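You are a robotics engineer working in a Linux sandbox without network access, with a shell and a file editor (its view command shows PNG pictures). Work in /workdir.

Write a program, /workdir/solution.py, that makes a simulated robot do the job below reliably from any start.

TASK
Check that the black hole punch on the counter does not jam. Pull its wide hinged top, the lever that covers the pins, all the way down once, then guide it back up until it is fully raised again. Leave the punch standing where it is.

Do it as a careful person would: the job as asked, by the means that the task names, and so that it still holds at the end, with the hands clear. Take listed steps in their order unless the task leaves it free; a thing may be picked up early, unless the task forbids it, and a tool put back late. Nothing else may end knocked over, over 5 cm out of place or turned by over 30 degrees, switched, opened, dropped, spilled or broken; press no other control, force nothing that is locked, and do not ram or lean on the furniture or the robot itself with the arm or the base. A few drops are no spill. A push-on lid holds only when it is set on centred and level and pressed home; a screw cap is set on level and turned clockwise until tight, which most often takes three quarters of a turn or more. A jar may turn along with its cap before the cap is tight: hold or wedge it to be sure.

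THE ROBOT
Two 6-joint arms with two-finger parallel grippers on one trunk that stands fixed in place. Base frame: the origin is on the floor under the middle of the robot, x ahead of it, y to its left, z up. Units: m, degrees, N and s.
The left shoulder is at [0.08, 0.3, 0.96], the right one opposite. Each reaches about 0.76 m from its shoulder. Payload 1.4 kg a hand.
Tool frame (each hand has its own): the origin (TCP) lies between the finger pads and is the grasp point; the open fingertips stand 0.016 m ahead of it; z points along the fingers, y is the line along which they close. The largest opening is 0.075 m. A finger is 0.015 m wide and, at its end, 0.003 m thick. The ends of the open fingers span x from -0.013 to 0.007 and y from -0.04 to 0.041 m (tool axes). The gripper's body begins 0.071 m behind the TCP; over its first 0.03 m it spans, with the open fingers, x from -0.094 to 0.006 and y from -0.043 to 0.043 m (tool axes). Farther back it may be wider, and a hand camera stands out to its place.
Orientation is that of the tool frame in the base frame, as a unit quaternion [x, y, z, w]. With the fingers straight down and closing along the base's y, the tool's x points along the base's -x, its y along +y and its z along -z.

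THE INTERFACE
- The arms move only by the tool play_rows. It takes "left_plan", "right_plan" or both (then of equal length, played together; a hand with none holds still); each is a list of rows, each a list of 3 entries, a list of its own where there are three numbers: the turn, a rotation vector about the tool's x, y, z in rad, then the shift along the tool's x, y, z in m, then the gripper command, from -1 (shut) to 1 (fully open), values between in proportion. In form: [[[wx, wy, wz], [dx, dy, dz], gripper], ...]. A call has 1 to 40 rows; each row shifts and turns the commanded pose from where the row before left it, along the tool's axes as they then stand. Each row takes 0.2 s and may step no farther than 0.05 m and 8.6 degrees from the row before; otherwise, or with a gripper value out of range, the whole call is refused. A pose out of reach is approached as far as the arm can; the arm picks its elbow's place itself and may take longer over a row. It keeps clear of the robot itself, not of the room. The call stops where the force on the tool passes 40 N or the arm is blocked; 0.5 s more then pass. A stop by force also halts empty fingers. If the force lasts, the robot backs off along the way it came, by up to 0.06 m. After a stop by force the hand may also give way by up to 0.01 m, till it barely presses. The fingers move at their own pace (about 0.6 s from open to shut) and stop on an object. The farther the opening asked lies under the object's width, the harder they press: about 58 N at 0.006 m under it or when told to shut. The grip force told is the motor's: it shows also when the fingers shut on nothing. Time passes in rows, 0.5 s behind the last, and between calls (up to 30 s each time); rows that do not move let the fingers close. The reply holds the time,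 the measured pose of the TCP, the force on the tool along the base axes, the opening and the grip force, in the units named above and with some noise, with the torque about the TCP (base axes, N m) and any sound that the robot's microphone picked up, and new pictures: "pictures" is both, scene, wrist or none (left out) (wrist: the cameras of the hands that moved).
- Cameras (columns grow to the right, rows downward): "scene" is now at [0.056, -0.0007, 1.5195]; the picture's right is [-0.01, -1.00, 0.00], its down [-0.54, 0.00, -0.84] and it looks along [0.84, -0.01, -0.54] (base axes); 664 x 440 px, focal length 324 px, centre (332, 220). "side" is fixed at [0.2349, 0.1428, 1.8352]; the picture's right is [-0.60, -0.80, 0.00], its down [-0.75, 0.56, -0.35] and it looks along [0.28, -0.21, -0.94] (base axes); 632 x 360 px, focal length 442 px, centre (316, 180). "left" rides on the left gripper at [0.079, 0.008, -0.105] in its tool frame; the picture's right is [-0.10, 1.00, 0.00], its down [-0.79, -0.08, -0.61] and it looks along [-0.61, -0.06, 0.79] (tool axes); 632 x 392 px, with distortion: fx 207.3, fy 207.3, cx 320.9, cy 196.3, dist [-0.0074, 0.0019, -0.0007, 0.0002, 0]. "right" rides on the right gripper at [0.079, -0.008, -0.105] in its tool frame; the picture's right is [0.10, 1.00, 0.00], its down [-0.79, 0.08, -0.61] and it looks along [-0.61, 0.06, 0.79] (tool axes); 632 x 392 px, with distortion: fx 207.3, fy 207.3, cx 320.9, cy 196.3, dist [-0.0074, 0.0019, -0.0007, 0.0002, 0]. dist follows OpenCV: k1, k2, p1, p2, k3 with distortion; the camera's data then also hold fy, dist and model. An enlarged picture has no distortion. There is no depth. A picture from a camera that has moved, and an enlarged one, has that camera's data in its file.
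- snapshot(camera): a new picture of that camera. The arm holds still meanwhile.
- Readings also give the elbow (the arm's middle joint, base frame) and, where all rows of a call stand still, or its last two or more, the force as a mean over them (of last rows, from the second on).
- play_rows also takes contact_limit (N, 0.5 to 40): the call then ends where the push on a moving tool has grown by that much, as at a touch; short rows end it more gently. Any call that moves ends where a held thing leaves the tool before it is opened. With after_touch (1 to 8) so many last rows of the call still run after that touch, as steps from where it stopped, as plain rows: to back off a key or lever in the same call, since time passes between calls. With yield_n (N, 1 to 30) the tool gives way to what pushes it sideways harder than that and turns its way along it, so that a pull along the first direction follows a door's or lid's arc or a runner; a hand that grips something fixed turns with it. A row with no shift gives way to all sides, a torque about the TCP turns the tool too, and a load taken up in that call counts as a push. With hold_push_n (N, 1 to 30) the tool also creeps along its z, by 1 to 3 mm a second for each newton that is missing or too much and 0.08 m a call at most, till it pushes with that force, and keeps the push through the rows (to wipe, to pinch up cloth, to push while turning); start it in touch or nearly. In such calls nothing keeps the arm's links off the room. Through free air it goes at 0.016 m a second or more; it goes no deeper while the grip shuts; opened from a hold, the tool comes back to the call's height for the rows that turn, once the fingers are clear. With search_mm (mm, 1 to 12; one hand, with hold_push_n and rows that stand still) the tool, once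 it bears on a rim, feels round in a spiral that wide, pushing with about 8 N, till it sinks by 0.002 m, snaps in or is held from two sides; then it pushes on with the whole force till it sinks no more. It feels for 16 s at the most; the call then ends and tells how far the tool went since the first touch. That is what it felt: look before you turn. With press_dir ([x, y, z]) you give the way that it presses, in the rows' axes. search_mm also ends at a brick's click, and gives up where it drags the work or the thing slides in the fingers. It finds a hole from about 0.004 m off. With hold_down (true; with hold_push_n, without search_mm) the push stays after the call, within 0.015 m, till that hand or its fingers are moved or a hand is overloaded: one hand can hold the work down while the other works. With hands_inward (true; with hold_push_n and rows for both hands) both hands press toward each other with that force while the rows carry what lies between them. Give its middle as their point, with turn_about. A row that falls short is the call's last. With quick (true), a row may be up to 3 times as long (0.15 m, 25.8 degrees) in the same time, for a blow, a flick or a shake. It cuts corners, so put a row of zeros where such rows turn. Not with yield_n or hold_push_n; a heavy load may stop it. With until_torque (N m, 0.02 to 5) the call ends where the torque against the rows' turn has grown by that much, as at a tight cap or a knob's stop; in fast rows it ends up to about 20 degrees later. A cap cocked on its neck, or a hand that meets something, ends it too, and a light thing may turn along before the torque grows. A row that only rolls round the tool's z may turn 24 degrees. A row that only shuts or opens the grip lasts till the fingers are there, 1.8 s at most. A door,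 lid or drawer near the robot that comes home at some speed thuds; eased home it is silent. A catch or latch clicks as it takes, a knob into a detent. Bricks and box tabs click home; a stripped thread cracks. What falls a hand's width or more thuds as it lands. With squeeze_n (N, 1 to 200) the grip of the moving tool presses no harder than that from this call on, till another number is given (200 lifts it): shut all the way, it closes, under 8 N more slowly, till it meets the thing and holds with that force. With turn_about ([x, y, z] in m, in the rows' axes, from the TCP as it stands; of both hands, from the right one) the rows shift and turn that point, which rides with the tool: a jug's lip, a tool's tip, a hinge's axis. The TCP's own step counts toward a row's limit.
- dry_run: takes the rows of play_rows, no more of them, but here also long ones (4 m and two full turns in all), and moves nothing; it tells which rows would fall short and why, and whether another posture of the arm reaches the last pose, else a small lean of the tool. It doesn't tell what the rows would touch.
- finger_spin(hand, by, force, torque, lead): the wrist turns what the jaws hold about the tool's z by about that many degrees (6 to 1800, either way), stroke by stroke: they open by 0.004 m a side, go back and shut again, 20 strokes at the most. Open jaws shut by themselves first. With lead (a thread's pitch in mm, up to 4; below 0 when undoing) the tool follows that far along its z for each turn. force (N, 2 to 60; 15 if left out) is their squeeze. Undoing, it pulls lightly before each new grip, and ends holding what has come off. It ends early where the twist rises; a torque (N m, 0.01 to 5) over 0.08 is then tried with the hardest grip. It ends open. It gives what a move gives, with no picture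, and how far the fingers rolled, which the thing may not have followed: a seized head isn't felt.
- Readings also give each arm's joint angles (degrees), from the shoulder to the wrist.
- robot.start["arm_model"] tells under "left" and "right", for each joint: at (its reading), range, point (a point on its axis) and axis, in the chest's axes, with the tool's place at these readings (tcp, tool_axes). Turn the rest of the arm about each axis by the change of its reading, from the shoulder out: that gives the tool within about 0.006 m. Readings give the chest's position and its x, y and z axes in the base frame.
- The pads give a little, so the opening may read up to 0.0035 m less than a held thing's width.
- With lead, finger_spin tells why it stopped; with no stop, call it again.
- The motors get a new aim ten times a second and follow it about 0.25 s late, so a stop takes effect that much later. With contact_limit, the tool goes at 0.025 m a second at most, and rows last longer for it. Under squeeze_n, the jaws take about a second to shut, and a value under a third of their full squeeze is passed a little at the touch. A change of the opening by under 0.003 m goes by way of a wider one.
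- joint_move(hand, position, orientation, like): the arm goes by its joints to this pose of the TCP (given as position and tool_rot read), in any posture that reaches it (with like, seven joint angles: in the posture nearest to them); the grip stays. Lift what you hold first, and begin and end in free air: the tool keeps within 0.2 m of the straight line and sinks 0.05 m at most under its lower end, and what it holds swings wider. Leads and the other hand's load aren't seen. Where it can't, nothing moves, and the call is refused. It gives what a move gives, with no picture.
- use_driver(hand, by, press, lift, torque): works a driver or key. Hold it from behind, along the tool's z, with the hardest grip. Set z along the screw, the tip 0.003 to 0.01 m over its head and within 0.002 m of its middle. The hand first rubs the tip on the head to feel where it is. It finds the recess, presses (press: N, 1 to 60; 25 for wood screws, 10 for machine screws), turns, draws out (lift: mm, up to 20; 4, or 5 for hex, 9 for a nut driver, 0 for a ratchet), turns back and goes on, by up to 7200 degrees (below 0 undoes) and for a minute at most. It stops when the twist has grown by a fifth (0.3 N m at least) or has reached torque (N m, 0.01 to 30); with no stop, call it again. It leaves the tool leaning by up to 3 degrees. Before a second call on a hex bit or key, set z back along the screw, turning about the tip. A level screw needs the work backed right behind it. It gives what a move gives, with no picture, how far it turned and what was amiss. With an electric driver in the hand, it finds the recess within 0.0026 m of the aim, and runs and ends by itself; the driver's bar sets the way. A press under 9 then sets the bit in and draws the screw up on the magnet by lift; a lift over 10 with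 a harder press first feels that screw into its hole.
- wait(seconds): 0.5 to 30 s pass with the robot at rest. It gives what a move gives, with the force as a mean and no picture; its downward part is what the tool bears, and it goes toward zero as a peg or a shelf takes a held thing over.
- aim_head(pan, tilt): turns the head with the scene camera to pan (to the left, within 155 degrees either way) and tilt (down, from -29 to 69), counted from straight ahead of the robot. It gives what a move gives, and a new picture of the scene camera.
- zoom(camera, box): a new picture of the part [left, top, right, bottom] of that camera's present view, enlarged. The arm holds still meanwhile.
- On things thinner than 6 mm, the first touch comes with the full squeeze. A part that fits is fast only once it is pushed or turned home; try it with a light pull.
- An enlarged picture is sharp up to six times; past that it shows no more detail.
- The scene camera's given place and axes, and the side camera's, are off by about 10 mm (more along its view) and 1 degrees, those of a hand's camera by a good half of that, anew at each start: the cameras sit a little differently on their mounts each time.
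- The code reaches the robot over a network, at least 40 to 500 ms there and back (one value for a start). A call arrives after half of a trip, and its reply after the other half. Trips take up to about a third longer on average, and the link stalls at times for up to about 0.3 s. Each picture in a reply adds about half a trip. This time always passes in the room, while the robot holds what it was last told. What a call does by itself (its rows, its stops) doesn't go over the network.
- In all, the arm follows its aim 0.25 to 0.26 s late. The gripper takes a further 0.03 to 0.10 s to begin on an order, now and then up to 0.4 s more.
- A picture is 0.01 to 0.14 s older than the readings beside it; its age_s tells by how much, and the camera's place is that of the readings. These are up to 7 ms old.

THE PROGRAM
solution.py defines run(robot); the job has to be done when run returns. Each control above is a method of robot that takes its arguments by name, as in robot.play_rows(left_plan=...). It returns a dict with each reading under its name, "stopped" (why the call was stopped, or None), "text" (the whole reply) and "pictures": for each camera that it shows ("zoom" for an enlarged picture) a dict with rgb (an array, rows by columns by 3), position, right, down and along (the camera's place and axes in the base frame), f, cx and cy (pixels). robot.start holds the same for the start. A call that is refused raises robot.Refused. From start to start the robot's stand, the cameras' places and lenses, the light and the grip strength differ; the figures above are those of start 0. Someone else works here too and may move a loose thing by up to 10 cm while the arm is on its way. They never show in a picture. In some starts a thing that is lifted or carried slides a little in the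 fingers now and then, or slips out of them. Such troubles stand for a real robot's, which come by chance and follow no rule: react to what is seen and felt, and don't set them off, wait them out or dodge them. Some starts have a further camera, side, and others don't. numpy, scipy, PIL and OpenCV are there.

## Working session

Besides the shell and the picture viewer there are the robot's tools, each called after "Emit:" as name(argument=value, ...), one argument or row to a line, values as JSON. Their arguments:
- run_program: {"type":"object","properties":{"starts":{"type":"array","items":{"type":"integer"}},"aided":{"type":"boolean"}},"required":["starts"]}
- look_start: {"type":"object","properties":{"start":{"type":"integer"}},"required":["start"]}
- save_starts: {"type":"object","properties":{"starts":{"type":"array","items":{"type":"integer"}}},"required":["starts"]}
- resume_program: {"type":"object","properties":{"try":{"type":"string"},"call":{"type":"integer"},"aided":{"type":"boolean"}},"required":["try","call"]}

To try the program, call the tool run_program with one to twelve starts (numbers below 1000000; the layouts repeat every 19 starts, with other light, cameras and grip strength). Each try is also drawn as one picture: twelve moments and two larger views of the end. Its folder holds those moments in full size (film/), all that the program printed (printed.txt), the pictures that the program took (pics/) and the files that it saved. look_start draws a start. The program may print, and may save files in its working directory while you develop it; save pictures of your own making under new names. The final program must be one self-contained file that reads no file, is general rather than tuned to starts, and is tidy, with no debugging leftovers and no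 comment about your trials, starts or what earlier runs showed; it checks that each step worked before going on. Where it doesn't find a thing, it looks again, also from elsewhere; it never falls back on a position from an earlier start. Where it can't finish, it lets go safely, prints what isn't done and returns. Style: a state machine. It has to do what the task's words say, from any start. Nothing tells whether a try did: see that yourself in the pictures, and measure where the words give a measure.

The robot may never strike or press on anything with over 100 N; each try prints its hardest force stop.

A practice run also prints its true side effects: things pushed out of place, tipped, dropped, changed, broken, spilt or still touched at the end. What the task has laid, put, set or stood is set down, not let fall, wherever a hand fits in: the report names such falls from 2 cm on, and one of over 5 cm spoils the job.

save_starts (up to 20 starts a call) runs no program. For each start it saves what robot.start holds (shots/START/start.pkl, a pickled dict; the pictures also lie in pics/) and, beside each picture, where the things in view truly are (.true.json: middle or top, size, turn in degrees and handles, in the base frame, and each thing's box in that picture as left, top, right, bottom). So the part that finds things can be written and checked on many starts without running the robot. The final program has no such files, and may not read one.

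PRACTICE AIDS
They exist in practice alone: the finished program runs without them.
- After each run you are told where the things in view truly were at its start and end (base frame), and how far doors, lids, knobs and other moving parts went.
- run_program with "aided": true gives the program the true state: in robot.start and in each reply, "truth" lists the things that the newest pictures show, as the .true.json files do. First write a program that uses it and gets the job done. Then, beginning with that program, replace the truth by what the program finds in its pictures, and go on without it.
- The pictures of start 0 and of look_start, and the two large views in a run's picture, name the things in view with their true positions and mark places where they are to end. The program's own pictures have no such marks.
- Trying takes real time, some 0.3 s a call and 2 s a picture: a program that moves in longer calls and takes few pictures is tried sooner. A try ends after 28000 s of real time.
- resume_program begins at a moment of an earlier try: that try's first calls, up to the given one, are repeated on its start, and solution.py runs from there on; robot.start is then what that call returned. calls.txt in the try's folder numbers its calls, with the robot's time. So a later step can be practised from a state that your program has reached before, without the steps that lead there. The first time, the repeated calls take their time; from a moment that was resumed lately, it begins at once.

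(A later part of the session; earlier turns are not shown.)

View /workdir/my/scenes.png

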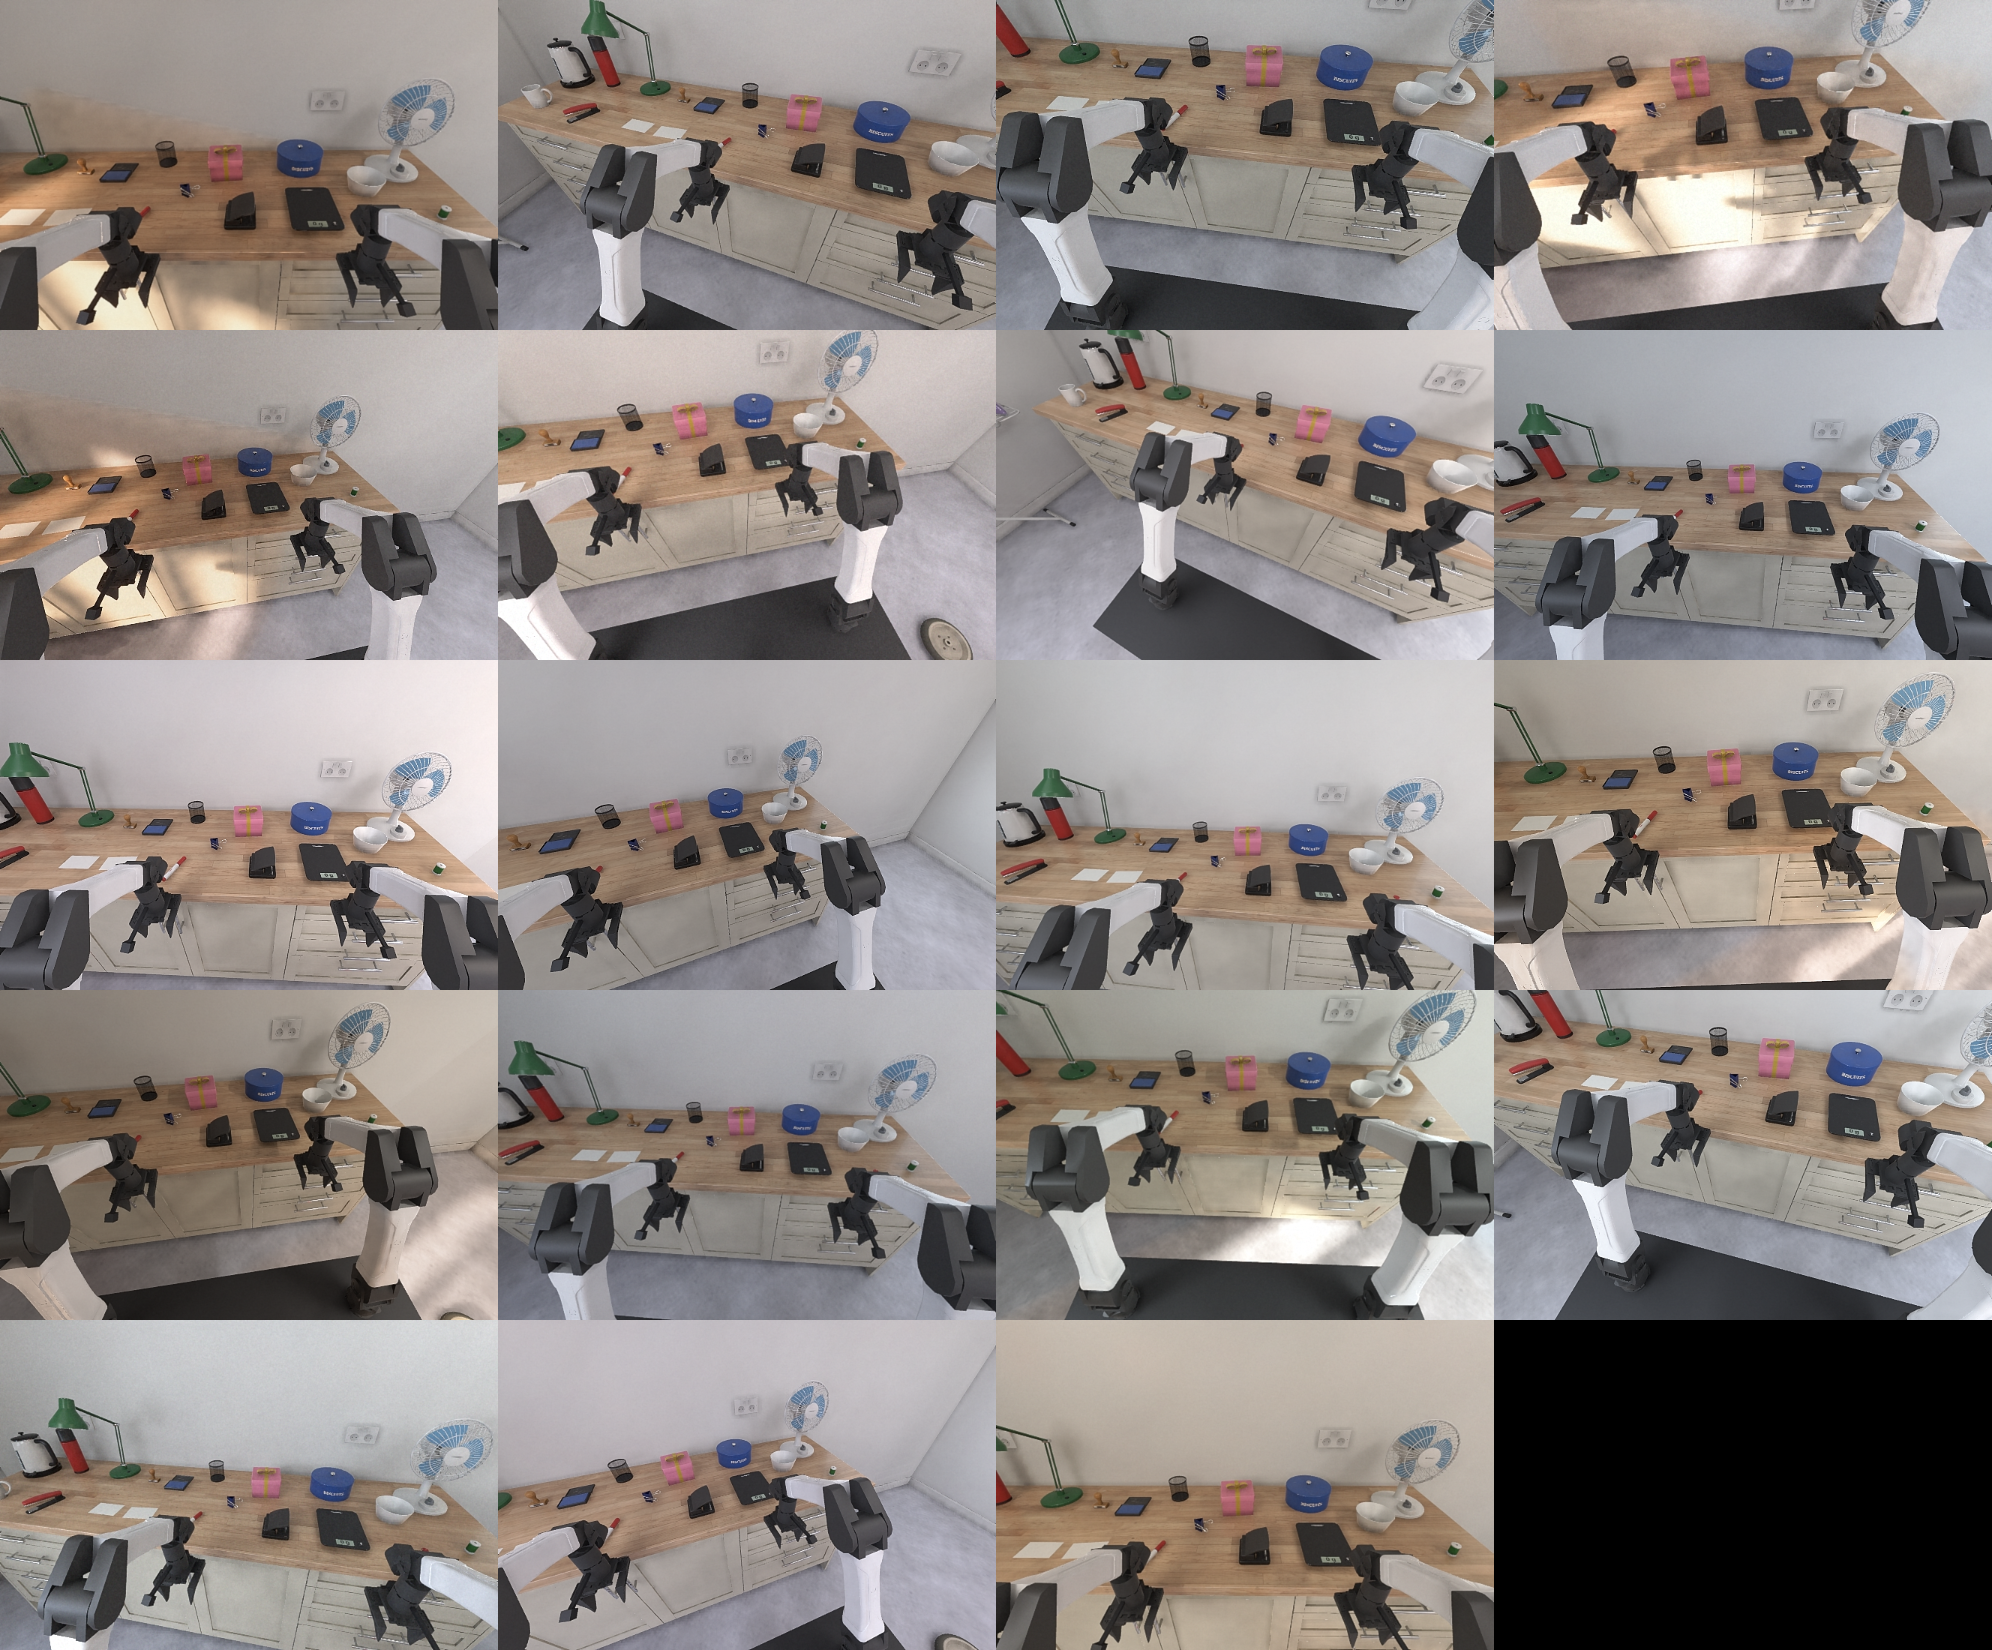

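View /workdir/my/crops.png

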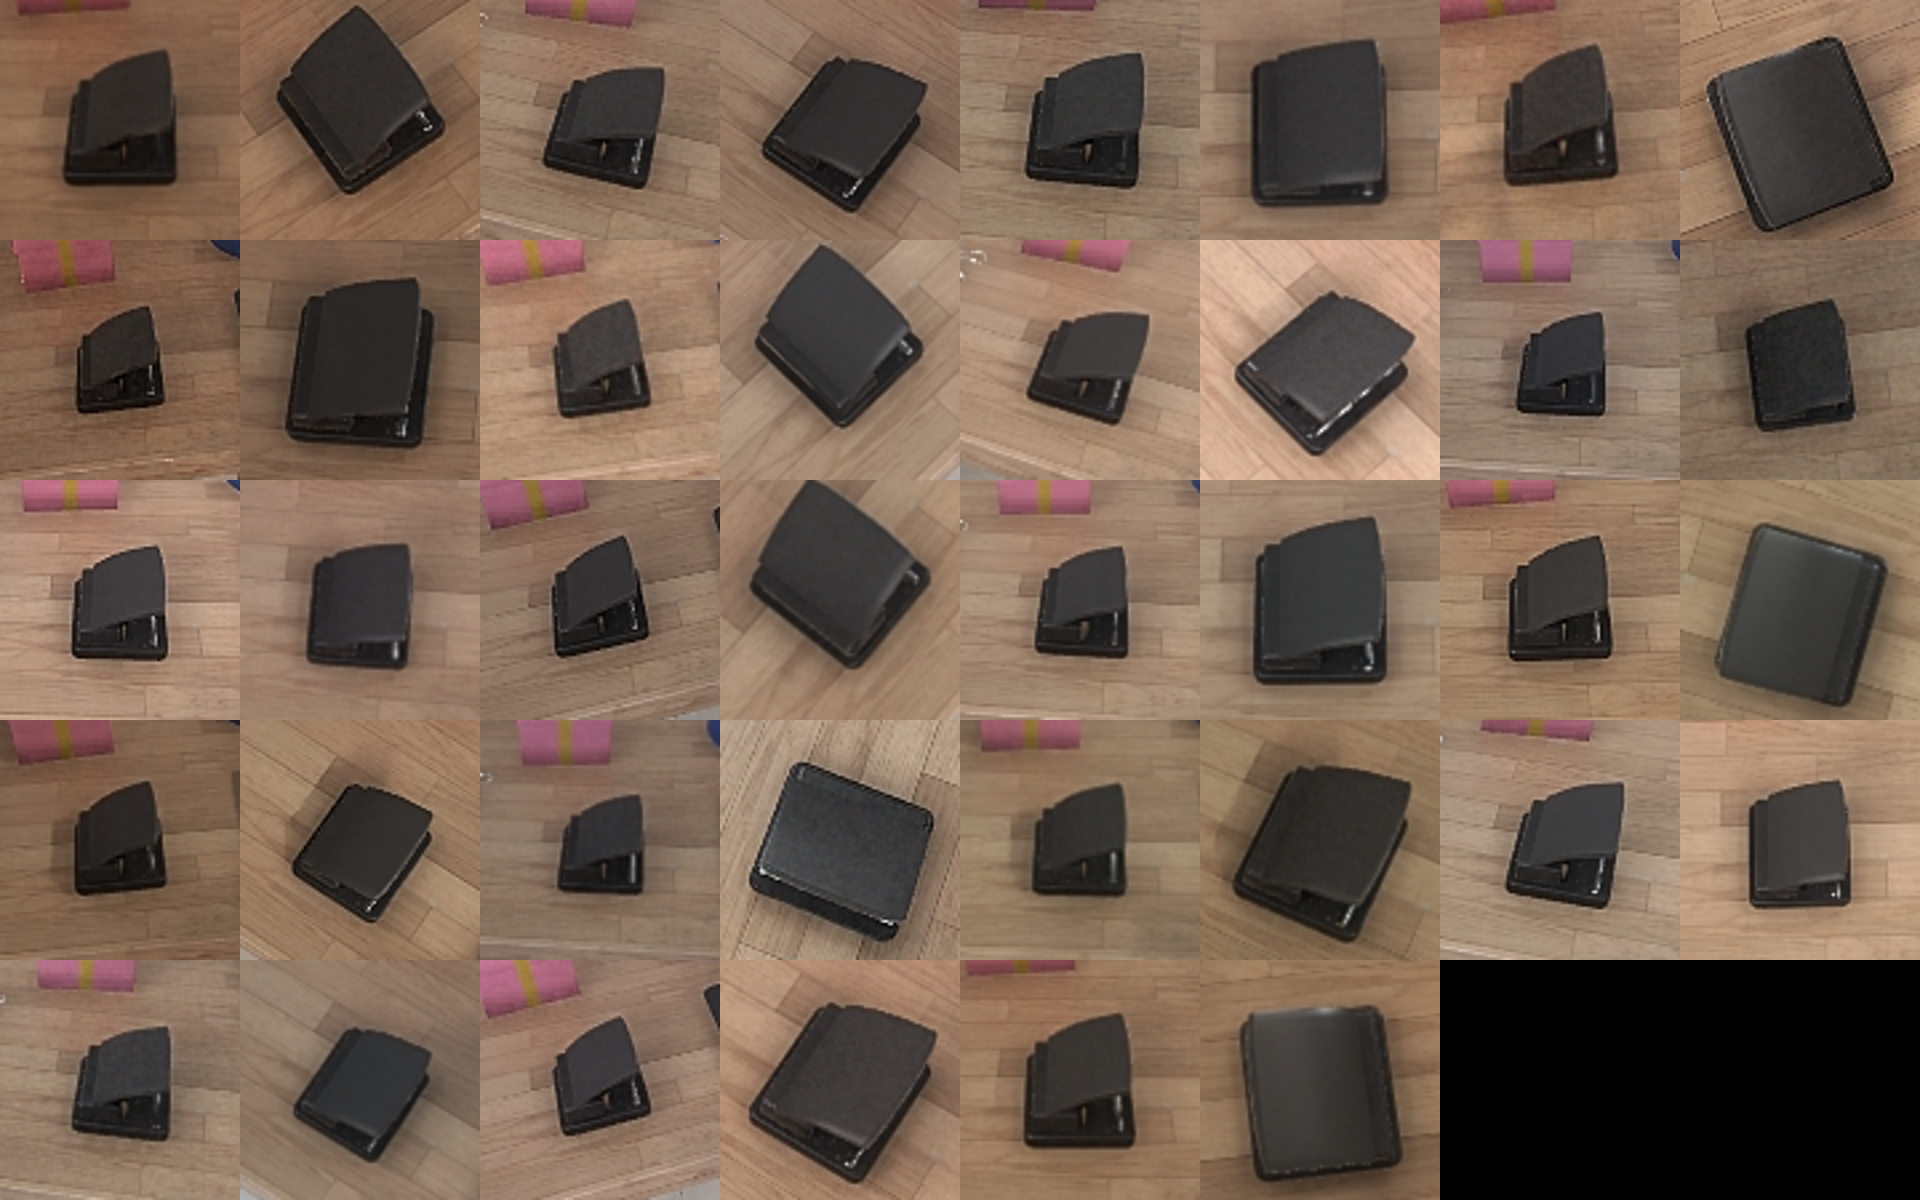

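Emit:
save_starts(
  starts=[19,20,21,38,39,40,57,58,59,76,77,78,1900,1901,1902,190000,190001,190002,950000,950001],
)

```text
shots/19: start.pkl, pics/000_scene.true.json, pics/000_right.true.json, pics/000_left.true.json, pics/000_side.true.json
shots/20: start.pkl, pics/000_scene.true.json, pics/000_right.true.json, pics/000_left.true.json, pics/000_side.true.json
shots/21: start.pkl, pics/000_scene.true.json, pics/000_right.true.json, pics/000_left.true.json, pics/000_side.true.json
shots/38: start.pkl, pics/000_scene.true.json, pics/000_right.true.json, pics/000_left.true.json, pics/000_side.true.json
shots/39: start.pkl, pics/000_scene.true.json, pics/000_right.true.json, pics/000_left.true.json, pics/000_side.true.json
shots/40: start.pkl, pics/000_scene.true.json, pics/000_right.true.json, pics/000_left.true.json, pics/000_side.true.json
shots/57: start.pkl, pics/000_scene.true.json, pics/000_right.true.json, pics/000_left.true.json, pics/000_side.true.json
shots/58: start.pkl, pics/000_scene.true.json, pics/000_right.true.json, pics/000_left.true.json, pics/000_side.true.json
shots/59: start.pkl, pics/000_scene.true.json, pics/000_right.true.json, pics/000_left.true.json, pics/000_side.true.json
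shots/76: start.pkl, pics/000_scene.true.json, pics/000_right.true.json, pics/000_left.true.json, pics/000_side.true.json
shots/77: start.pkl, pics/000_scene.true.json, pics/000_right.true.json, pics/000_left.true.json, pics/000_side.true.json
shots/78: start.pkl, pics/000_scene.true.json, pics/000_right.true.json, pics/000_left.true.json, pics/000_side.true.json
shots/1900: start.pkl, pics/000_scene.true.json, pics/000_right.true.json, pics/000_left.true.json, pics/000_side.true.json
shots/1901: start.pkl, pics/000_scene.true.json, pics/000_right.true.json, pics/000_left.true.json, pics/000_side.true.json
shots/1902: start.pkl, pics/000_scene.true.json, pics/000_right.true.json, pics/000_left.true.json, pics/000_side.true.json
shots/190000: start.pkl, pics/000_scene.true.json, pics/000_right.true.json, pics/000_left.true.json, pics/000_side.true.json
shots/190001: start.pkl, pics/000_scene.true.json, pics/000_right.true.json, pics/000_left.true.json, pics/000_side.true.json
shots/190002: start.pkl, pics/000_scene.true.json, pics/000_right.true.json, pics/000_left.true.json, pics/000_side.true.json
shots/950000: start.pkl, pics/000_scene.true.json, pics/000_right.true.json, pics/000_left.true.json, pics/000_side.true.json
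shots/950001: start.pkl, pics/000_scene.true.json, pics/000_right.true.json, pics/000_left.true.json, pics/000_side.true.json
```

```bash
cd /workdir; python3 -c "
import json,pickle,os
for s in sorted(map(int,os.listdir('shots'))):
    if s<19: continue
    t=json.load(open(f'shots/{s}/pics/000_scene.true.json'))
    d=pickle.load(open(f'shots/{s}/start.pkl','rb'))
    L=t['things']
    print(s,s%19,list(d['pictures']),d['pictures']['scene']['rgb'].shape,d['pictures']['scene']['f'],d['pictures']['right']['f'],d.get('head pan, tilt'),[(o['centre'],o['yaw'],o['size']) for o in L if o['name']=='hole punch'])
"
cat > solution.py <<'EOF'
import pickle, numpy as np
def proj(p, X):
    d=np.array(X)-p['position']
    z=d@p['along']
    return p['cx']+p['f']*(d@p['right'])/z, p['cy']+p['f']*(d@p['down'])/z, z
def run(robot):
    s=robot.start
    print(type(s['truth']), str(s['truth'])[:600])
    T=s['truth']
    if isinstance(T,dict): T=T.get('things', list(T.values())[0])
    if isinstance(T,dict): T=T['things']
    c=[o for o in T if o['name']=='hole punch'][0]['centre']
    c=np.array(c)+[0,0,0.015]
    out=[]
    r=robot.aim_head(pan=float(np.degrees(np.arctan2(c[1],c[0]))),tilt=42)
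    print(r['text'])
    out.append(r)
    for cam,p in (('scene',r['pictures']['scene']),('side',s['pictures'].get('side'))):
        if p is None: continue
        u,v,z=proj(p,c)
        h=p['f']*0.09/z
        r2=robot.zoom(camera=cam,box=[int(u-h),int(v-h),int(u+h),int(v+h)])
        print(r2['text'], {k:(v if k!='rgb' else v.shape) for k,v in r2['pictures']['zoom'].items()}, list(r2))
        out.append(r2)
    pickle.dump(out,open('out.pkl','wb'))
EOF
```

```text
19 0 ['scene', 'right', 'left', 'side'] (440, 664, 3) 308.8 207.3 [6.4, 35.7] [([0.67, 0.03, 0.929], 0.0, [0.115, 0.105, 0.038])]
20 1 ['scene', 'right', 'left', 'side'] (440, 664, 3) 281.6 207.3 [20.1, 39.5] [([0.72, 0.03, 0.929], 0.0, [0.115, 0.105, 0.038])]
21 2 ['scene', 'right', 'left', 'side'] (440, 664, 3) 331.1 207.3 [4.0, 31.2] [([0.67, -0.02, 0.929], 0.0, [0.115, 0.105, 0.038])]
38 0 ['scene', 'right', 'left', 'side'] (440, 664, 3) 297.7 207.3 [8.5, 53.6] [([0.67, 0.03, 0.929], 0.0, [0.115, 0.105, 0.038])]
39 1 ['scene', 'right', 'left', 'side'] (440, 664, 3) 290.8 207.3 [-17.7, 47.8] [([0.72, 0.03, 0.929], 0.0, [0.115, 0.105, 0.038])]
40 2 ['scene', 'right', 'left', 'side'] (440, 664, 3) 293.3 207.3 [-19.1, 45.7] [([0.67, -0.02, 0.929], 0.0, [0.115, 0.105, 0.038])]
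57 0 ['scene', 'right', 'left', 'side'] (440, 664, 3) 294.1 207.3 [-4.0, 51.9] [([0.67, 0.03, 0.929], 0.0, [0.115, 0.105, 0.038])]
58 1 ['scene', 'right', 'left', 'side'] (440, 664, 3) 265.3 207.3 [-3.0, 31.4] [([0.72, 0.03, 0.929], 0.0, [0.115, 0.105, 0.038])]
59 2 ['scene', 'right', 'left', 'side'] (440, 664, 3) 269.8 207.3 [20.3, 39.2] [([0.67, -0.02, 0.929], 0.0, [0.115, 0.105, 0.038])]
76 0 ['scene', 'right', 'left', 'side'] (440, 664, 3) 283.4 207.3 [1.2, 50.7] [([0.67, 0.03, 0.929], 0.0, [0.115, 0.105, 0.038])]
77 1 ['scene', 'right', 'left', 'side'] (440, 664, 3) 258.4 207.3 [4.6, 51.2] [([0.72, 0.03, 0.929], 0.0, [0.115, 0.105, 0.038])]
78 2 ['scene', 'right', 'left', 'side'] (440, 664, 3) 262.2 207.3 [-6.2, 44.9] [([0.67, -0.02, 0.929], 0.0, [0.115, 0.105, 0.038])]
1900 0 ['scene', 'right', 'left', 'side'] (440, 664, 3) 329.4 207.3 [13.3, 38.3] [([0.67, 0.03, 0.929], 0.0, [0.115, 0.105, 0.038])]
1901 1 ['scene', 'right', 'left', 'side'] (440, 664, 3) 272.4 207.3 [17.8, 47.9] [([0.72, 0.03, 0.929], 0.0, [0.115, 0.105, 0.038])]
1902 2 ['scene', 'right', 'left', 'side'] (440, 664, 3) 255.0 207.3 [2.3, 28.3] [([0.67, -0.02, 0.929], 0.0, [0.115, 0.105, 0.038])]
190000 0 ['scene', 'right', 'left', 'side'] (440, 664, 3) 256.8 207.3 [17.2, 37.5] [([0.67, 0.03, 0.929], 0.0, [0.115, 0.105, 0.038])]
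190001 1 ['scene', 'right', 'left', 'side'] (440, 664, 3) 259.7 207.3 [-21.8, 43.0] [([0.72, 0.03, 0.929], 0.0, [0.115, 0.105, 0.038])]
190002 2 ['scene', 'right', 'left', 'side'] (440, 664, 3) 330.6 207.3 [-13.8, 50.4] [([0.67, -0.02, 0.929], 0.0, [0.115, 0.105, 0.038])]
950000 0 ['scene', 'right', 'left', 'side'] (440, 664, 3) 329.5 207.3 [8.1, 50.1] [([0.67, 0.03, 0.929], 0.0, [0.115, 0.105, 0.038])]
950001 1 ['scene', 'right', 'left', 'side'] (440, 664, 3) 255.7 207.3 [8.0, 33.4] [([0.72, 0.03, 0.929], 0.0, [0.115, 0.105, 0.038])]
```

Emit:
run_program(
  starts=[0,19],
  aided=true,
)

```text
start 0: the program ran to its end; ended at 3 s after 3 calls; force stops 0; side effects: none; picture: runs/003_start0/film.png
truly, at the start (base frame, m): hole punch lever middle [0.67, 0.02, 0.968], turned to -0.0 degrees (shut 0.0, open 16.0); kitchen scale tare button middle [0.622, -0.275, 0.929], slid to -0.0 (shut 0.0, open 0.002); marker pen middle [0.648, 0.38, 0.919], turned -20.0 degrees; button middle [0.648, -0.5, 0.912], turned 0.0 degrees; kitchen scale middle [0.708, -0.22, 0.919], turned -90.0 degrees; hole punch middle [0.67, 0.03, 0.929], turned 0.0 degrees; wire handle middle [0.77, 0.228, 0.935], turned to 0.0 degrees (shut 0.0, open 155.0); clip jaw middle [0.784, 0.246, 0.935], turned to -0.0 degrees (shut 0.0, open 38.0); binder clip middle [0.791, 0.244, 0.935], turned 80.0 degrees; top right counter drawer middle [0.774, -0.443, 0.778], slid to 0.0 (shut 0.0, open 0.475); wire handle middle [0.805, 0.222, 0.935], turned to 0.0 degrees (shut 0.0, open 155.0); backing card middle [0.678, 0.63, 0.91], turned -85.0 degrees; thread spool middle [0.668, -0.65, 0.931], turned 0.0 degrees; small bowl middle [0.818, -0.44, 0.945], turned 0.0 degrees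; right counter cupboard door middle [0.577, 0.148, 0.51], turned to 0.0 degrees (shut 0.0, open 94.0)
truly, at the end (base frame, m): hole punch lever middle [0.67, 0.02, 0.968], turned to -0.0 degrees (shut 0.0, open 16.0); kitchen scale tare button middle [0.622, -0.275, 0.929], slid to -0.0 (shut 0.0, open 0.002); marker pen middle [0.648, 0.38, 0.919], turned -20.0 degrees; button middle [0.648, -0.5, 0.912], turned 0.0 degrees; kitchen scale middle [0.708, -0.22, 0.919], turned -90.0 degrees; hole punch middle [0.67, 0.03, 0.929], turned 0.0 degrees; wire handle middle [0.77, 0.228, 0.935], turned to 0.0 degrees (shut 0.0, open 155.0); clip jaw middle [0.784, 0.246, 0.935], turned to -0.0 degrees (shut 0.0, open 38.0); binder clip middle [0.791, 0.244, 0.935], turned 80.0 degrees; top right counter drawer middle [0.774, -0.443, 0.778], slid to 0.0 (shut 0.0, open 0.475); wire handle middle [0.805, 0.222, 0.935], turned to 0.0 degrees (shut 0.0, open 155.0); backing card middle [0.678, 0.63, 0.91], turned -85.0 degrees; thread spool middle [0.668, -0.65, 0.931], turned 0.0 degrees; small bowl middle [0.818, -0.44, 0.945], turned 0.0 degrees; right counter cupboard door middle [0.577, 0.148, 0.51], turned to 0.0 degrees (shut 0.0, open 94.0)
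truly, parts that move: hole punch lever turns from 0 (shut) to 16 (open) degrees: -0 at the start, -0 to -0 on the way, -0 at the end; kitchen scale tare button slides from 0 (shut) to 2 (open) mm: -0 at the start, -0 to -0 on the way, -0 at the end; wire handle turns from 0 (shut) to 155 (open) degrees: 0 at the start, 0 to 0 on the way, 0 at the end; clip jaw turns from 0 (shut) to 38 (open) degrees: -0 at the start, -0 to -0 on the way, -0 at the end; top right counter drawer slides from 0 (shut) to 475 (open) mm: 0 at the start, 0 to 0 on the way, 0 at the end; wire handle turns from 0 (shut) to 155 (open) degrees: 0 at the start, 0 to 0 on the way, 0 at the end; right counter cupboard door turns from 0 (shut) to 94 (open) degrees: 0 at the start, 0 to 0 on the way, 0 at the end
<class 'list'> [{'name': 'hole punch lever', 'centre': [0.67, 0.02, 0.968], 'handles': [[0.67, -0.007, 0.982]], 'moves': 'turns', 'axis': [1.0, 0.0, 0.0], 'pivot': [0.67, 0.059, 0.944], 'now': -0.0, 'shut_open': [0.0, 16.0]}, {'name': 'kitchen scale tare button', 'centre': [0.622, -0.275, 0.929], 'handles': [[0.622, -0.275, 0.931]], 'moves': 'slides', 'axis': [0.0, 0.0, -1.0], 'now': -0.0, 'shut_open': [0.0, 0.002]}, {'name': 'marker pen', 'centre': [0.648, 0.38, 0.919], 'size': [0.135, 0.02, 0.018], 'yaw': -20.0, 'tilt': 0, 'foot_top_z': [0.91, 0.928]}, {'name': 'button', 'centre': [0.648, -0.5, 0.912], 'si
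time: 1.3
left_position: [0.3944, 0.3011, 0.8866]
left_tool_rot: [0.0, 1.0, -0.003, -0.006]
left_ft_force: [-0.2, 0.9, -0.7]
left_ft_torque: [0.02, 0.01, -0.04]
left_width: 0.075
left_grip_force: 0.1
left_joint angles: [-0.3, 26.7, 0.0, 93.0, 60.9, 89.7, -0.3]
left_elbow: [0.199, 0.3008, 1.196]
right_position: [0.3983, -0.3013, 0.8845]
right_tool_rot: [-0.002, 1.0, -0.002, 0.002]
right_ft_force: [-0.2, -0.9, 0.1]
right_ft_torque: [0.05, -0.01, 0.02]
right_width: 0.075
right_grip_force: 0.0
right_joint angles: [-0.1, 26.8, 0.0, 93.2, 59.7, 90.2, -0.3]
right_elbow: [0.199, -0.3, 1.1959]
chest position: [-0.0001, -0.0, 0.9599]
chest axes: [[1.0, 0.0, 0.0], [0.0, 1.0, 0.0], [0.0, 0.0, 1.0]]
head pan, tilt: [2.5, 42.0]
6.29 times; it has an f, cx and cy of its own {'position': array([0.0487, 0.0042, 1.5032]), 'right': array([ 0.0445, -0.999 ,  0.    ]), 'down': array([-0.669 , -0.0298, -0.7427]), 'along': array([ 0.7419,  0.033 , -0.6697]), 'f': 2034.7, 'cx': 332.0, 'cy': 226.3, 'age_s': 0.054, 'rgb': (440, 664, 3)} ['stopped', 'text', '6.29 times; it has an f, cx and cy of its own', 'truth', 'pictures']
4.44 times; it has an f, cx and cy of its own {'position': array([0.2349, 0.1428, 1.8352]), 'right': array([-0.5976, -0.8018,  0.    ]), 'down': array([-0.7518,  0.5603, -0.3476]), 'along': array([ 0.2787, -0.2077, -0.9376]), 'f': 1963.4, 'cx': 656.0, 'cy': 342.2, 'age_s': 0.06, 'rgb': (360, 632, 3)} ['stopped', 'text', '4.44 times; it has an f, cx and cy of its own', 'truth', 'pictures']

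start 19: the program ran to its end; ended at 2 s after 3 calls; force stops 0; side effects: none; picture: runs/003_start19/film.png
truly, at the start (base frame, m): hole punch lever middle [0.67, 0.02, 0.968], turned to -0.0 degrees (shut 0.0, open 16.0); kitchen scale tare button middle [0.622, -0.275, 0.929], slid to -0.0 (shut 0.0, open 0.002); marker pen middle [0.648, 0.38, 0.919], turned -20.0 degrees; kitchen scale middle [0.708, -0.22, 0.919], turned -90.0 degrees; button middle [0.648, -0.5, 0.912], turned 0.0 degrees; hole punch middle [0.67, 0.03, 0.929], turned 0.0 degrees; wire handle middle [0.77, 0.228, 0.935], turned to 0.0 degrees (shut 0.0, open 155.0); clip jaw middle [0.784, 0.246, 0.935], turned to -0.0 degrees (shut 0.0, open 38.0); binder clip middle [0.791, 0.244, 0.935], turned 80.0 degrees; top right counter drawer middle [0.774, -0.443, 0.778], slid to 0.0 (shut 0.0, open 0.475); backing card middle [0.678, 0.63, 0.91], turned -85.0 degrees; right counter cupboard door middle [0.577, 0.148, 0.51], turned to 0.0 degrees (shut 0.0, open 94.0); thread spool middle [0.668, -0.65, 0.931], turned 0.0 degrees; small bowl middle [0.818, -0.44, 0.945], turned 0.0 degrees
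truly, at the end (base frame, m): hole punch lever middle [0.67, 0.02, 0.968], turned to -0.0 degrees (shut 0.0, open 16.0); kitchen scale tare button middle [0.622, -0.275, 0.929], slid to -0.0 (shut 0.0, open 0.002); marker pen middle [0.648, 0.38, 0.919], turned -20.0 degrees; kitchen scale middle [0.708, -0.22, 0.919], turned -90.0 degrees; button middle [0.648, -0.5, 0.912], turned 0.0 degrees; hole punch middle [0.67, 0.03, 0.929], turned 0.0 degrees; wire handle middle [0.77, 0.228, 0.935], turned to 0.0 degrees (shut 0.0, open 155.0); clip jaw middle [0.784, 0.246, 0.935], turned to -0.0 degrees (shut 0.0, open 38.0); binder clip middle [0.791, 0.244, 0.935], turned 80.0 degrees; top right counter drawer middle [0.774, -0.443, 0.778], slid to 0.0 (shut 0.0, open 0.475); backing card middle [0.678, 0.63, 0.91], turned -85.0 degrees; right counter cupboard door middle [0.577, 0.148, 0.51], turned to 0.0 degrees (shut 0.0, open 94.0); thread spool middle [0.668, -0.65, 0.931], turned 0.0 degrees; small bowl middle [0.818, -0.44, 0.945], turned 0.0 degrees
truly, parts that move: hole punch lever turns from 0 (shut) to 16 (open) degrees: -0 at the start, -0 to -0 on the way, -0 at the end; kitchen scale tare button slides from 0 (shut) to 2 (open) mm: -0 at the start, -0 to -0 on the way, -0 at the end; wire handle turns from 0 (shut) to 155 (open) degrees: 0 at the start, 0 to 0 on the way, 0 at the end; clip jaw turns from 0 (shut) to 38 (open) degrees: -0 at the start, -0 to -0 on the way, -0 at the end; top right counter drawer slides from 0 (shut) to 475 (open) mm: 0 at the start, 0 to 0 on the way, 0 at the end; right counter cupboard door turns from 0 (shut) to 94 (open) degrees: 0 at the start, 0 to 0 on the way, 0 at the end; wire handle turns from 0 (shut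) to 155 (open) degrees: 0 at the start, 0 to 0 on the way, 0 at the end; wire handle turns from 0 (shut) to 155 (open) degrees: 0 at the start, 0 to 0 on the way, 0 at the end
<class 'list'> [{'name': 'hole punch lever', 'centre': [0.67, 0.02, 0.968], 'handles': [[0.67, -0.007, 0.982]], 'moves': 'turns', 'axis': [1.0, 0.0, 0.0], 'pivot': [0.67, 0.059, 0.944], 'now': -0.0, 'shut_open': [0.0, 16.0]}, {'name': 'kitchen scale tare button', 'centre': [0.622, -0.275, 0.929], 'handles': [[0.622, -0.275, 0.931]], 'moves': 'slides', 'axis': [0.0, 0.0, -1.0], 'now': -0.0, 'shut_open': [0.0, 0.002]}, {'name': 'marker pen', 'centre': [0.648, 0.38, 0.919], 'size': [0.135, 0.02, 0.018], 'yaw': -20.0, 'tilt': 0, 'foot_top_z': [0.91, 0.928]}, {'name': 'kitchen scale', 'centre': [0.708, -0.22, 0.9
time: 1.2
left_position: [0.3958, 0.2996, 0.8867]
left_tool_rot: [0.005, 1.0, 0.003, -0.002]
left_ft_force: [-0.9, 0.0, 0.4]
left_ft_torque: [-0.01, 0.03, 0.02]
left_width: 0.075
left_grip_force: 0.1
left_joint angles: [0.3, 26.6, 0.0, 93.1, 60.6, 90.4, -0.3]
left_elbow: [0.1978, 0.2991, 1.196]
right_position: [0.3986, -0.2996, 0.8855]
right_tool_rot: [-0.005, 1.0, -0.003, 0.004]
right_ft_force: [0.3, 0.3, -0.5]
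right_ft_torque: [-0.01, -0.02, -0.02]
right_width: 0.075
right_grip_force: 0.1
right_joint angles: [0.3, 26.6, 0.0, 93.2, 59.7, 90.3, -0.3]
right_elbow: [0.198, -0.2989, 1.196]
chest position: [-0.0, 0.0001, 0.9601]
chest axes: [[1.0, 0.0, 0.0], [0.0, 1.0, 0.0], [0.0, 0.0, 1.0]]
head pan, tilt: [2.6, 42.0]
6.57 times; it has an f, cx and cy of its own {'position': array([0.0488, 0.0042, 1.5033]), 'right': array([ 0.0449, -0.999 ,  0.    ]), 'down': array([-0.668 , -0.03  , -0.7436]), 'along': array([ 0.7428,  0.0334, -0.6687]), 'f': 2027.7, 'cx': 328.7, 'cy': 223.3, 'age_s': 0.053, 'rgb': (440, 664, 3)} ['stopped', 'text', '6.57 times; it has an f, cx and cy of its own', 'truth', 'pictures']
4.39 times; it has an f, cx and cy of its own {'position': array([ 0.2652, -0.1739,  1.8384]), 'right': array([ 0.6877, -0.726 ,  0.    ]), 'down': array([-0.6894, -0.6531, -0.3133]), 'along': array([ 0.2275,  0.2155, -0.9497]), 'f': 1978.9, 'cx': 57.0, 'cy': 447.8, 'age_s': 0.059, 'rgb': (360, 632, 3)} ['stopped', 'text', '4.39 times; it has an f, cx and cy of its own', 'truth', 'pictures']
```

```bash
cd /workdir; ls -R runs | head -80; cat runs/003_start0/calls.txt; python3 -c "
import pickle,numpy as np
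from PIL import Image
rows=[]
for s in (0,19):
    o=pickle.load(open(f'runs/003_start{s}/out.pkl','rb'))
    a=o[1]['pictures']['zoom']['rgb'];b=o[2]['pictures']['zoom']['rgb']
    rows.append(np.hstack([a,np.pad(b,((0,80),(0,0),(0,0)))]))
im=np.vstack(rows)
Image.fromarray((255*(im/255.)**0.7).astype(np.uint8)).save('my/z.png')
"
```

```text
runs:
003_start0
003_start19

runs/003_start0:
calls.txt
film
film.png
out.pkl
pics
printed.txt
solution.py

runs/003_start0/film:
00_0s.png
01_0s.png
02_0s.png
03_1s.png
04_1s.png
05_1s.png
06_1s.png
07_1s.png
08_1s.png
09_3s.png
10_3s.png
11_3s.png

runs/003_start0/pics:
000_left.json
000_left.png
000_right.json
000_right.png
000_scene.json
000_scene.png
000_side.json
000_side.png
001_scene.json
001_scene.png
002_zoom.json
002_zoom.png
003_zoom.json
003_zoom.png

runs/003_start19:
calls.txt
film
film.png
out.pkl
pics
printed.txt
solution.py

runs/003_start19/film:
00_0s.png
01_0s.png
02_0s.png
03_1s.png
04_1s.png
05_1s.png
06_1s.png
07_1s.png
08_1s.png
09_2s.png
10_2s.png
11_2s.png

runs/003_start19/pics:
000_left.json
000_left.png
000_right.json
000_right.png
000_scene.json
000_scene.png
000_side.json
000_side.png
001_scene.json
001_scene.png
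002_zoom.json
002_zoom.png
003_zoom.json
1 1.3 s aim_head
2 1.9 s zoom
3 2.5 s zoom
```

View /workdir/my/z.png

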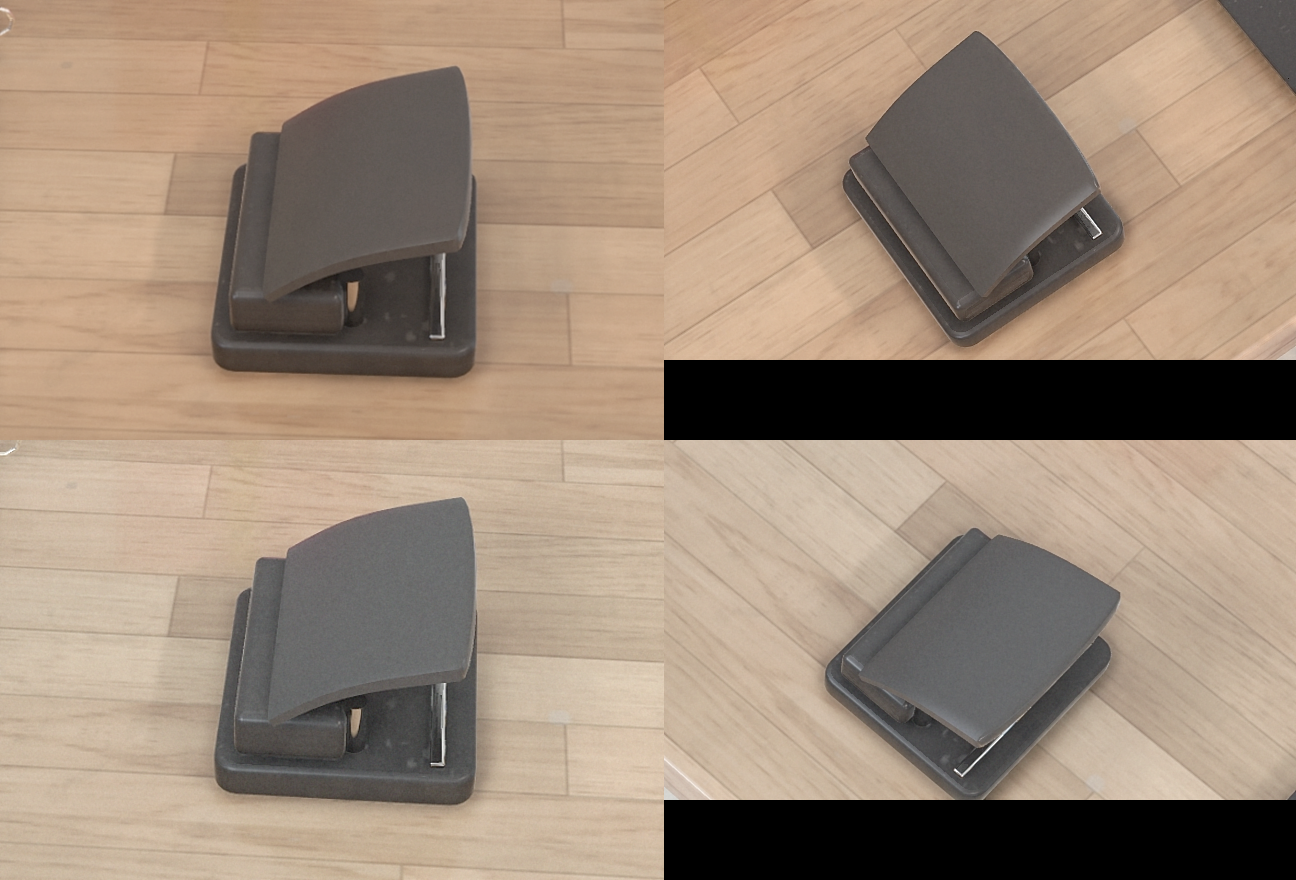

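```bash
cd /workdir; cat > kin.py <<'EOF'
import numpy as np, pickle
from scipy.spatial.transform import Rotation as Rot
from scipy.optimize import least_squares
class Kin:
    def __init__(s,start,hand):
        m=start['arm_model'][hand]
        s.at=np.radians(m['at']); s.ax=np.array(m['axis']); s.pt=np.array(m['point'])+start['chest position']
        s.tcp=np.array(m['tcp'])+start['chest position']; s.R=np.array(m['tool_axes']).T
        s.rng=np.radians(m['range']); s.idx=[i for i in range(7) if np.linalg.norm(s.ax[i])>.5]
    def fk(s,q,pts=False):
        R=np.eye(3);t=np.zeros(3);P=[]
        for i in s.idx:
            P.append(R@s.pt[i]+t)
            Ri=Rot.from_rotvec(s.ax[i]*(q[i]-s.at[i])).as_matrix()
            t=t+R@(s.pt[i]-Ri@s.pt[i]); R=R@Ri
        if pts: return P
        return R@s.tcp+t,R@s.R
    def ik(s,p,R,q0=None):
        q=np.array(s.at if q0 is None else q0,float)
        def f(x):
            q[s.idx]=x; a,B=s.fk(q)
            return np.r_[a-p,0.2*Rot.from_matrix(B@R.T).as_rotvec()]
        r=least_squares(f,q[s.idx].copy(),bounds=(s.rng[s.idx,0],s.rng[s.idx,1]))
        q[s.idx]=r.x
        return q,np.linalg.norm(r.fun)
def ori(az,pitch,roll=0):
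    az,pitch,roll=np.radians([az,pitch,roll])
    z=np.array([np.cos(az)*np.cos(pitch),np.sin(az)*np.cos(pitch),-np.sin(pitch)])
    y=np.array([-np.sin(az),np.cos(az),0]); x=np.cross(y,z)
    return np.c_[x,y,z]@Rot.from_rotvec([0,0,roll]).as_matrix()
if __name__=='__main__':
    d=pickle.load(open('shots/0/start.pkl','rb'))
    k=Kin(d,'right')
    for r in (0.56,0.6,0.64,0.66,0.68,0.70,0.72,0.74,0.76,0.78,0.8):
      for roll in (0,90):
        ok=[]
        for pitch in range(-10,91,2):
            R=ori(25,pitch,roll)
            tip=np.array([0.06+r*np.cos(np.radians(25)),-0.3+r*np.sin(np.radians(25)),0.985])
            q,e=k.ik(tip-0.016*R[:,2],R)
            if e<1e-3: ok.append((pitch,np.degrees(q).round()))
        print(r,roll,ok[0][0] if ok else None,ok[-1] if ok else None)
EOF
python3 kin.py
```

```text
0.56 0 -10 (58, array([25., 56.,  0., 20., 72., 90., -0.]))
0.56 90 -10 (66, array([20., 50.,  0., 33., 73., 88., 85.]))
0.6 0 -10 (50, array([25., 56.,  0., 25., 60., 90., -0.]))
0.6 90 -10 (60, array([20., 61.,  0., 14., 75., 88., 86.]))
0.64 0 -10 (42, array([25., 57.,  0., 26., 48., 90., -0.]))
0.64 90 -10 (52, array([20., 64.,  0., 14., 64., 87., 86.]))
0.66 0 -10 (38, array([25., 59.,  0., 25., 43., 90., -0.]))
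0.66 90 -10 (48, array([20., 65.,  0., 14., 59., 87., 87.]))
0.68 0 -10 (34, array([25., 62.,  0., 22., 39., 90., -0.]))
0.68 90 -10 (42, array([20., 59.,  0., 30., 43., 87., 87.]))
0.7 0 -10 (30, array([25., 68.,  0., 14., 38., 90., -0.]))
0.7 90 -10 (38, array([20., 64.,  0., 25., 39., 86., 87.]))
0.72 0 -10 (24, array([25., 64.,  0., 27., 23., 90., -0.]))
0.72 90 -10 (32, array([21., 63.,  0., 31., 28., 86., 88.]))
0.74 0 -10 (18, array([25., 66.,  0., 29., 13., 90., -0.]))
0.74 90 -10 (28, array([21., 74.,  0., 14., 31., 86., 88.]))
0.76 0 -10 (12, array([25., 70.,  0., 26.,  6., 90., -0.]))
0.76 90 -10 (20, array([21., 72.,  0., 25., 13., 86., 89.]))
0.78 0 -10 (4, array([25., 76.,  0., 22., -4., 90., -0.]))
0.78 90 -10 (12, array([21., 81.,  0., 14.,  7., 86., 89.]))
0.8 0 None None
0.8 90 None None
```

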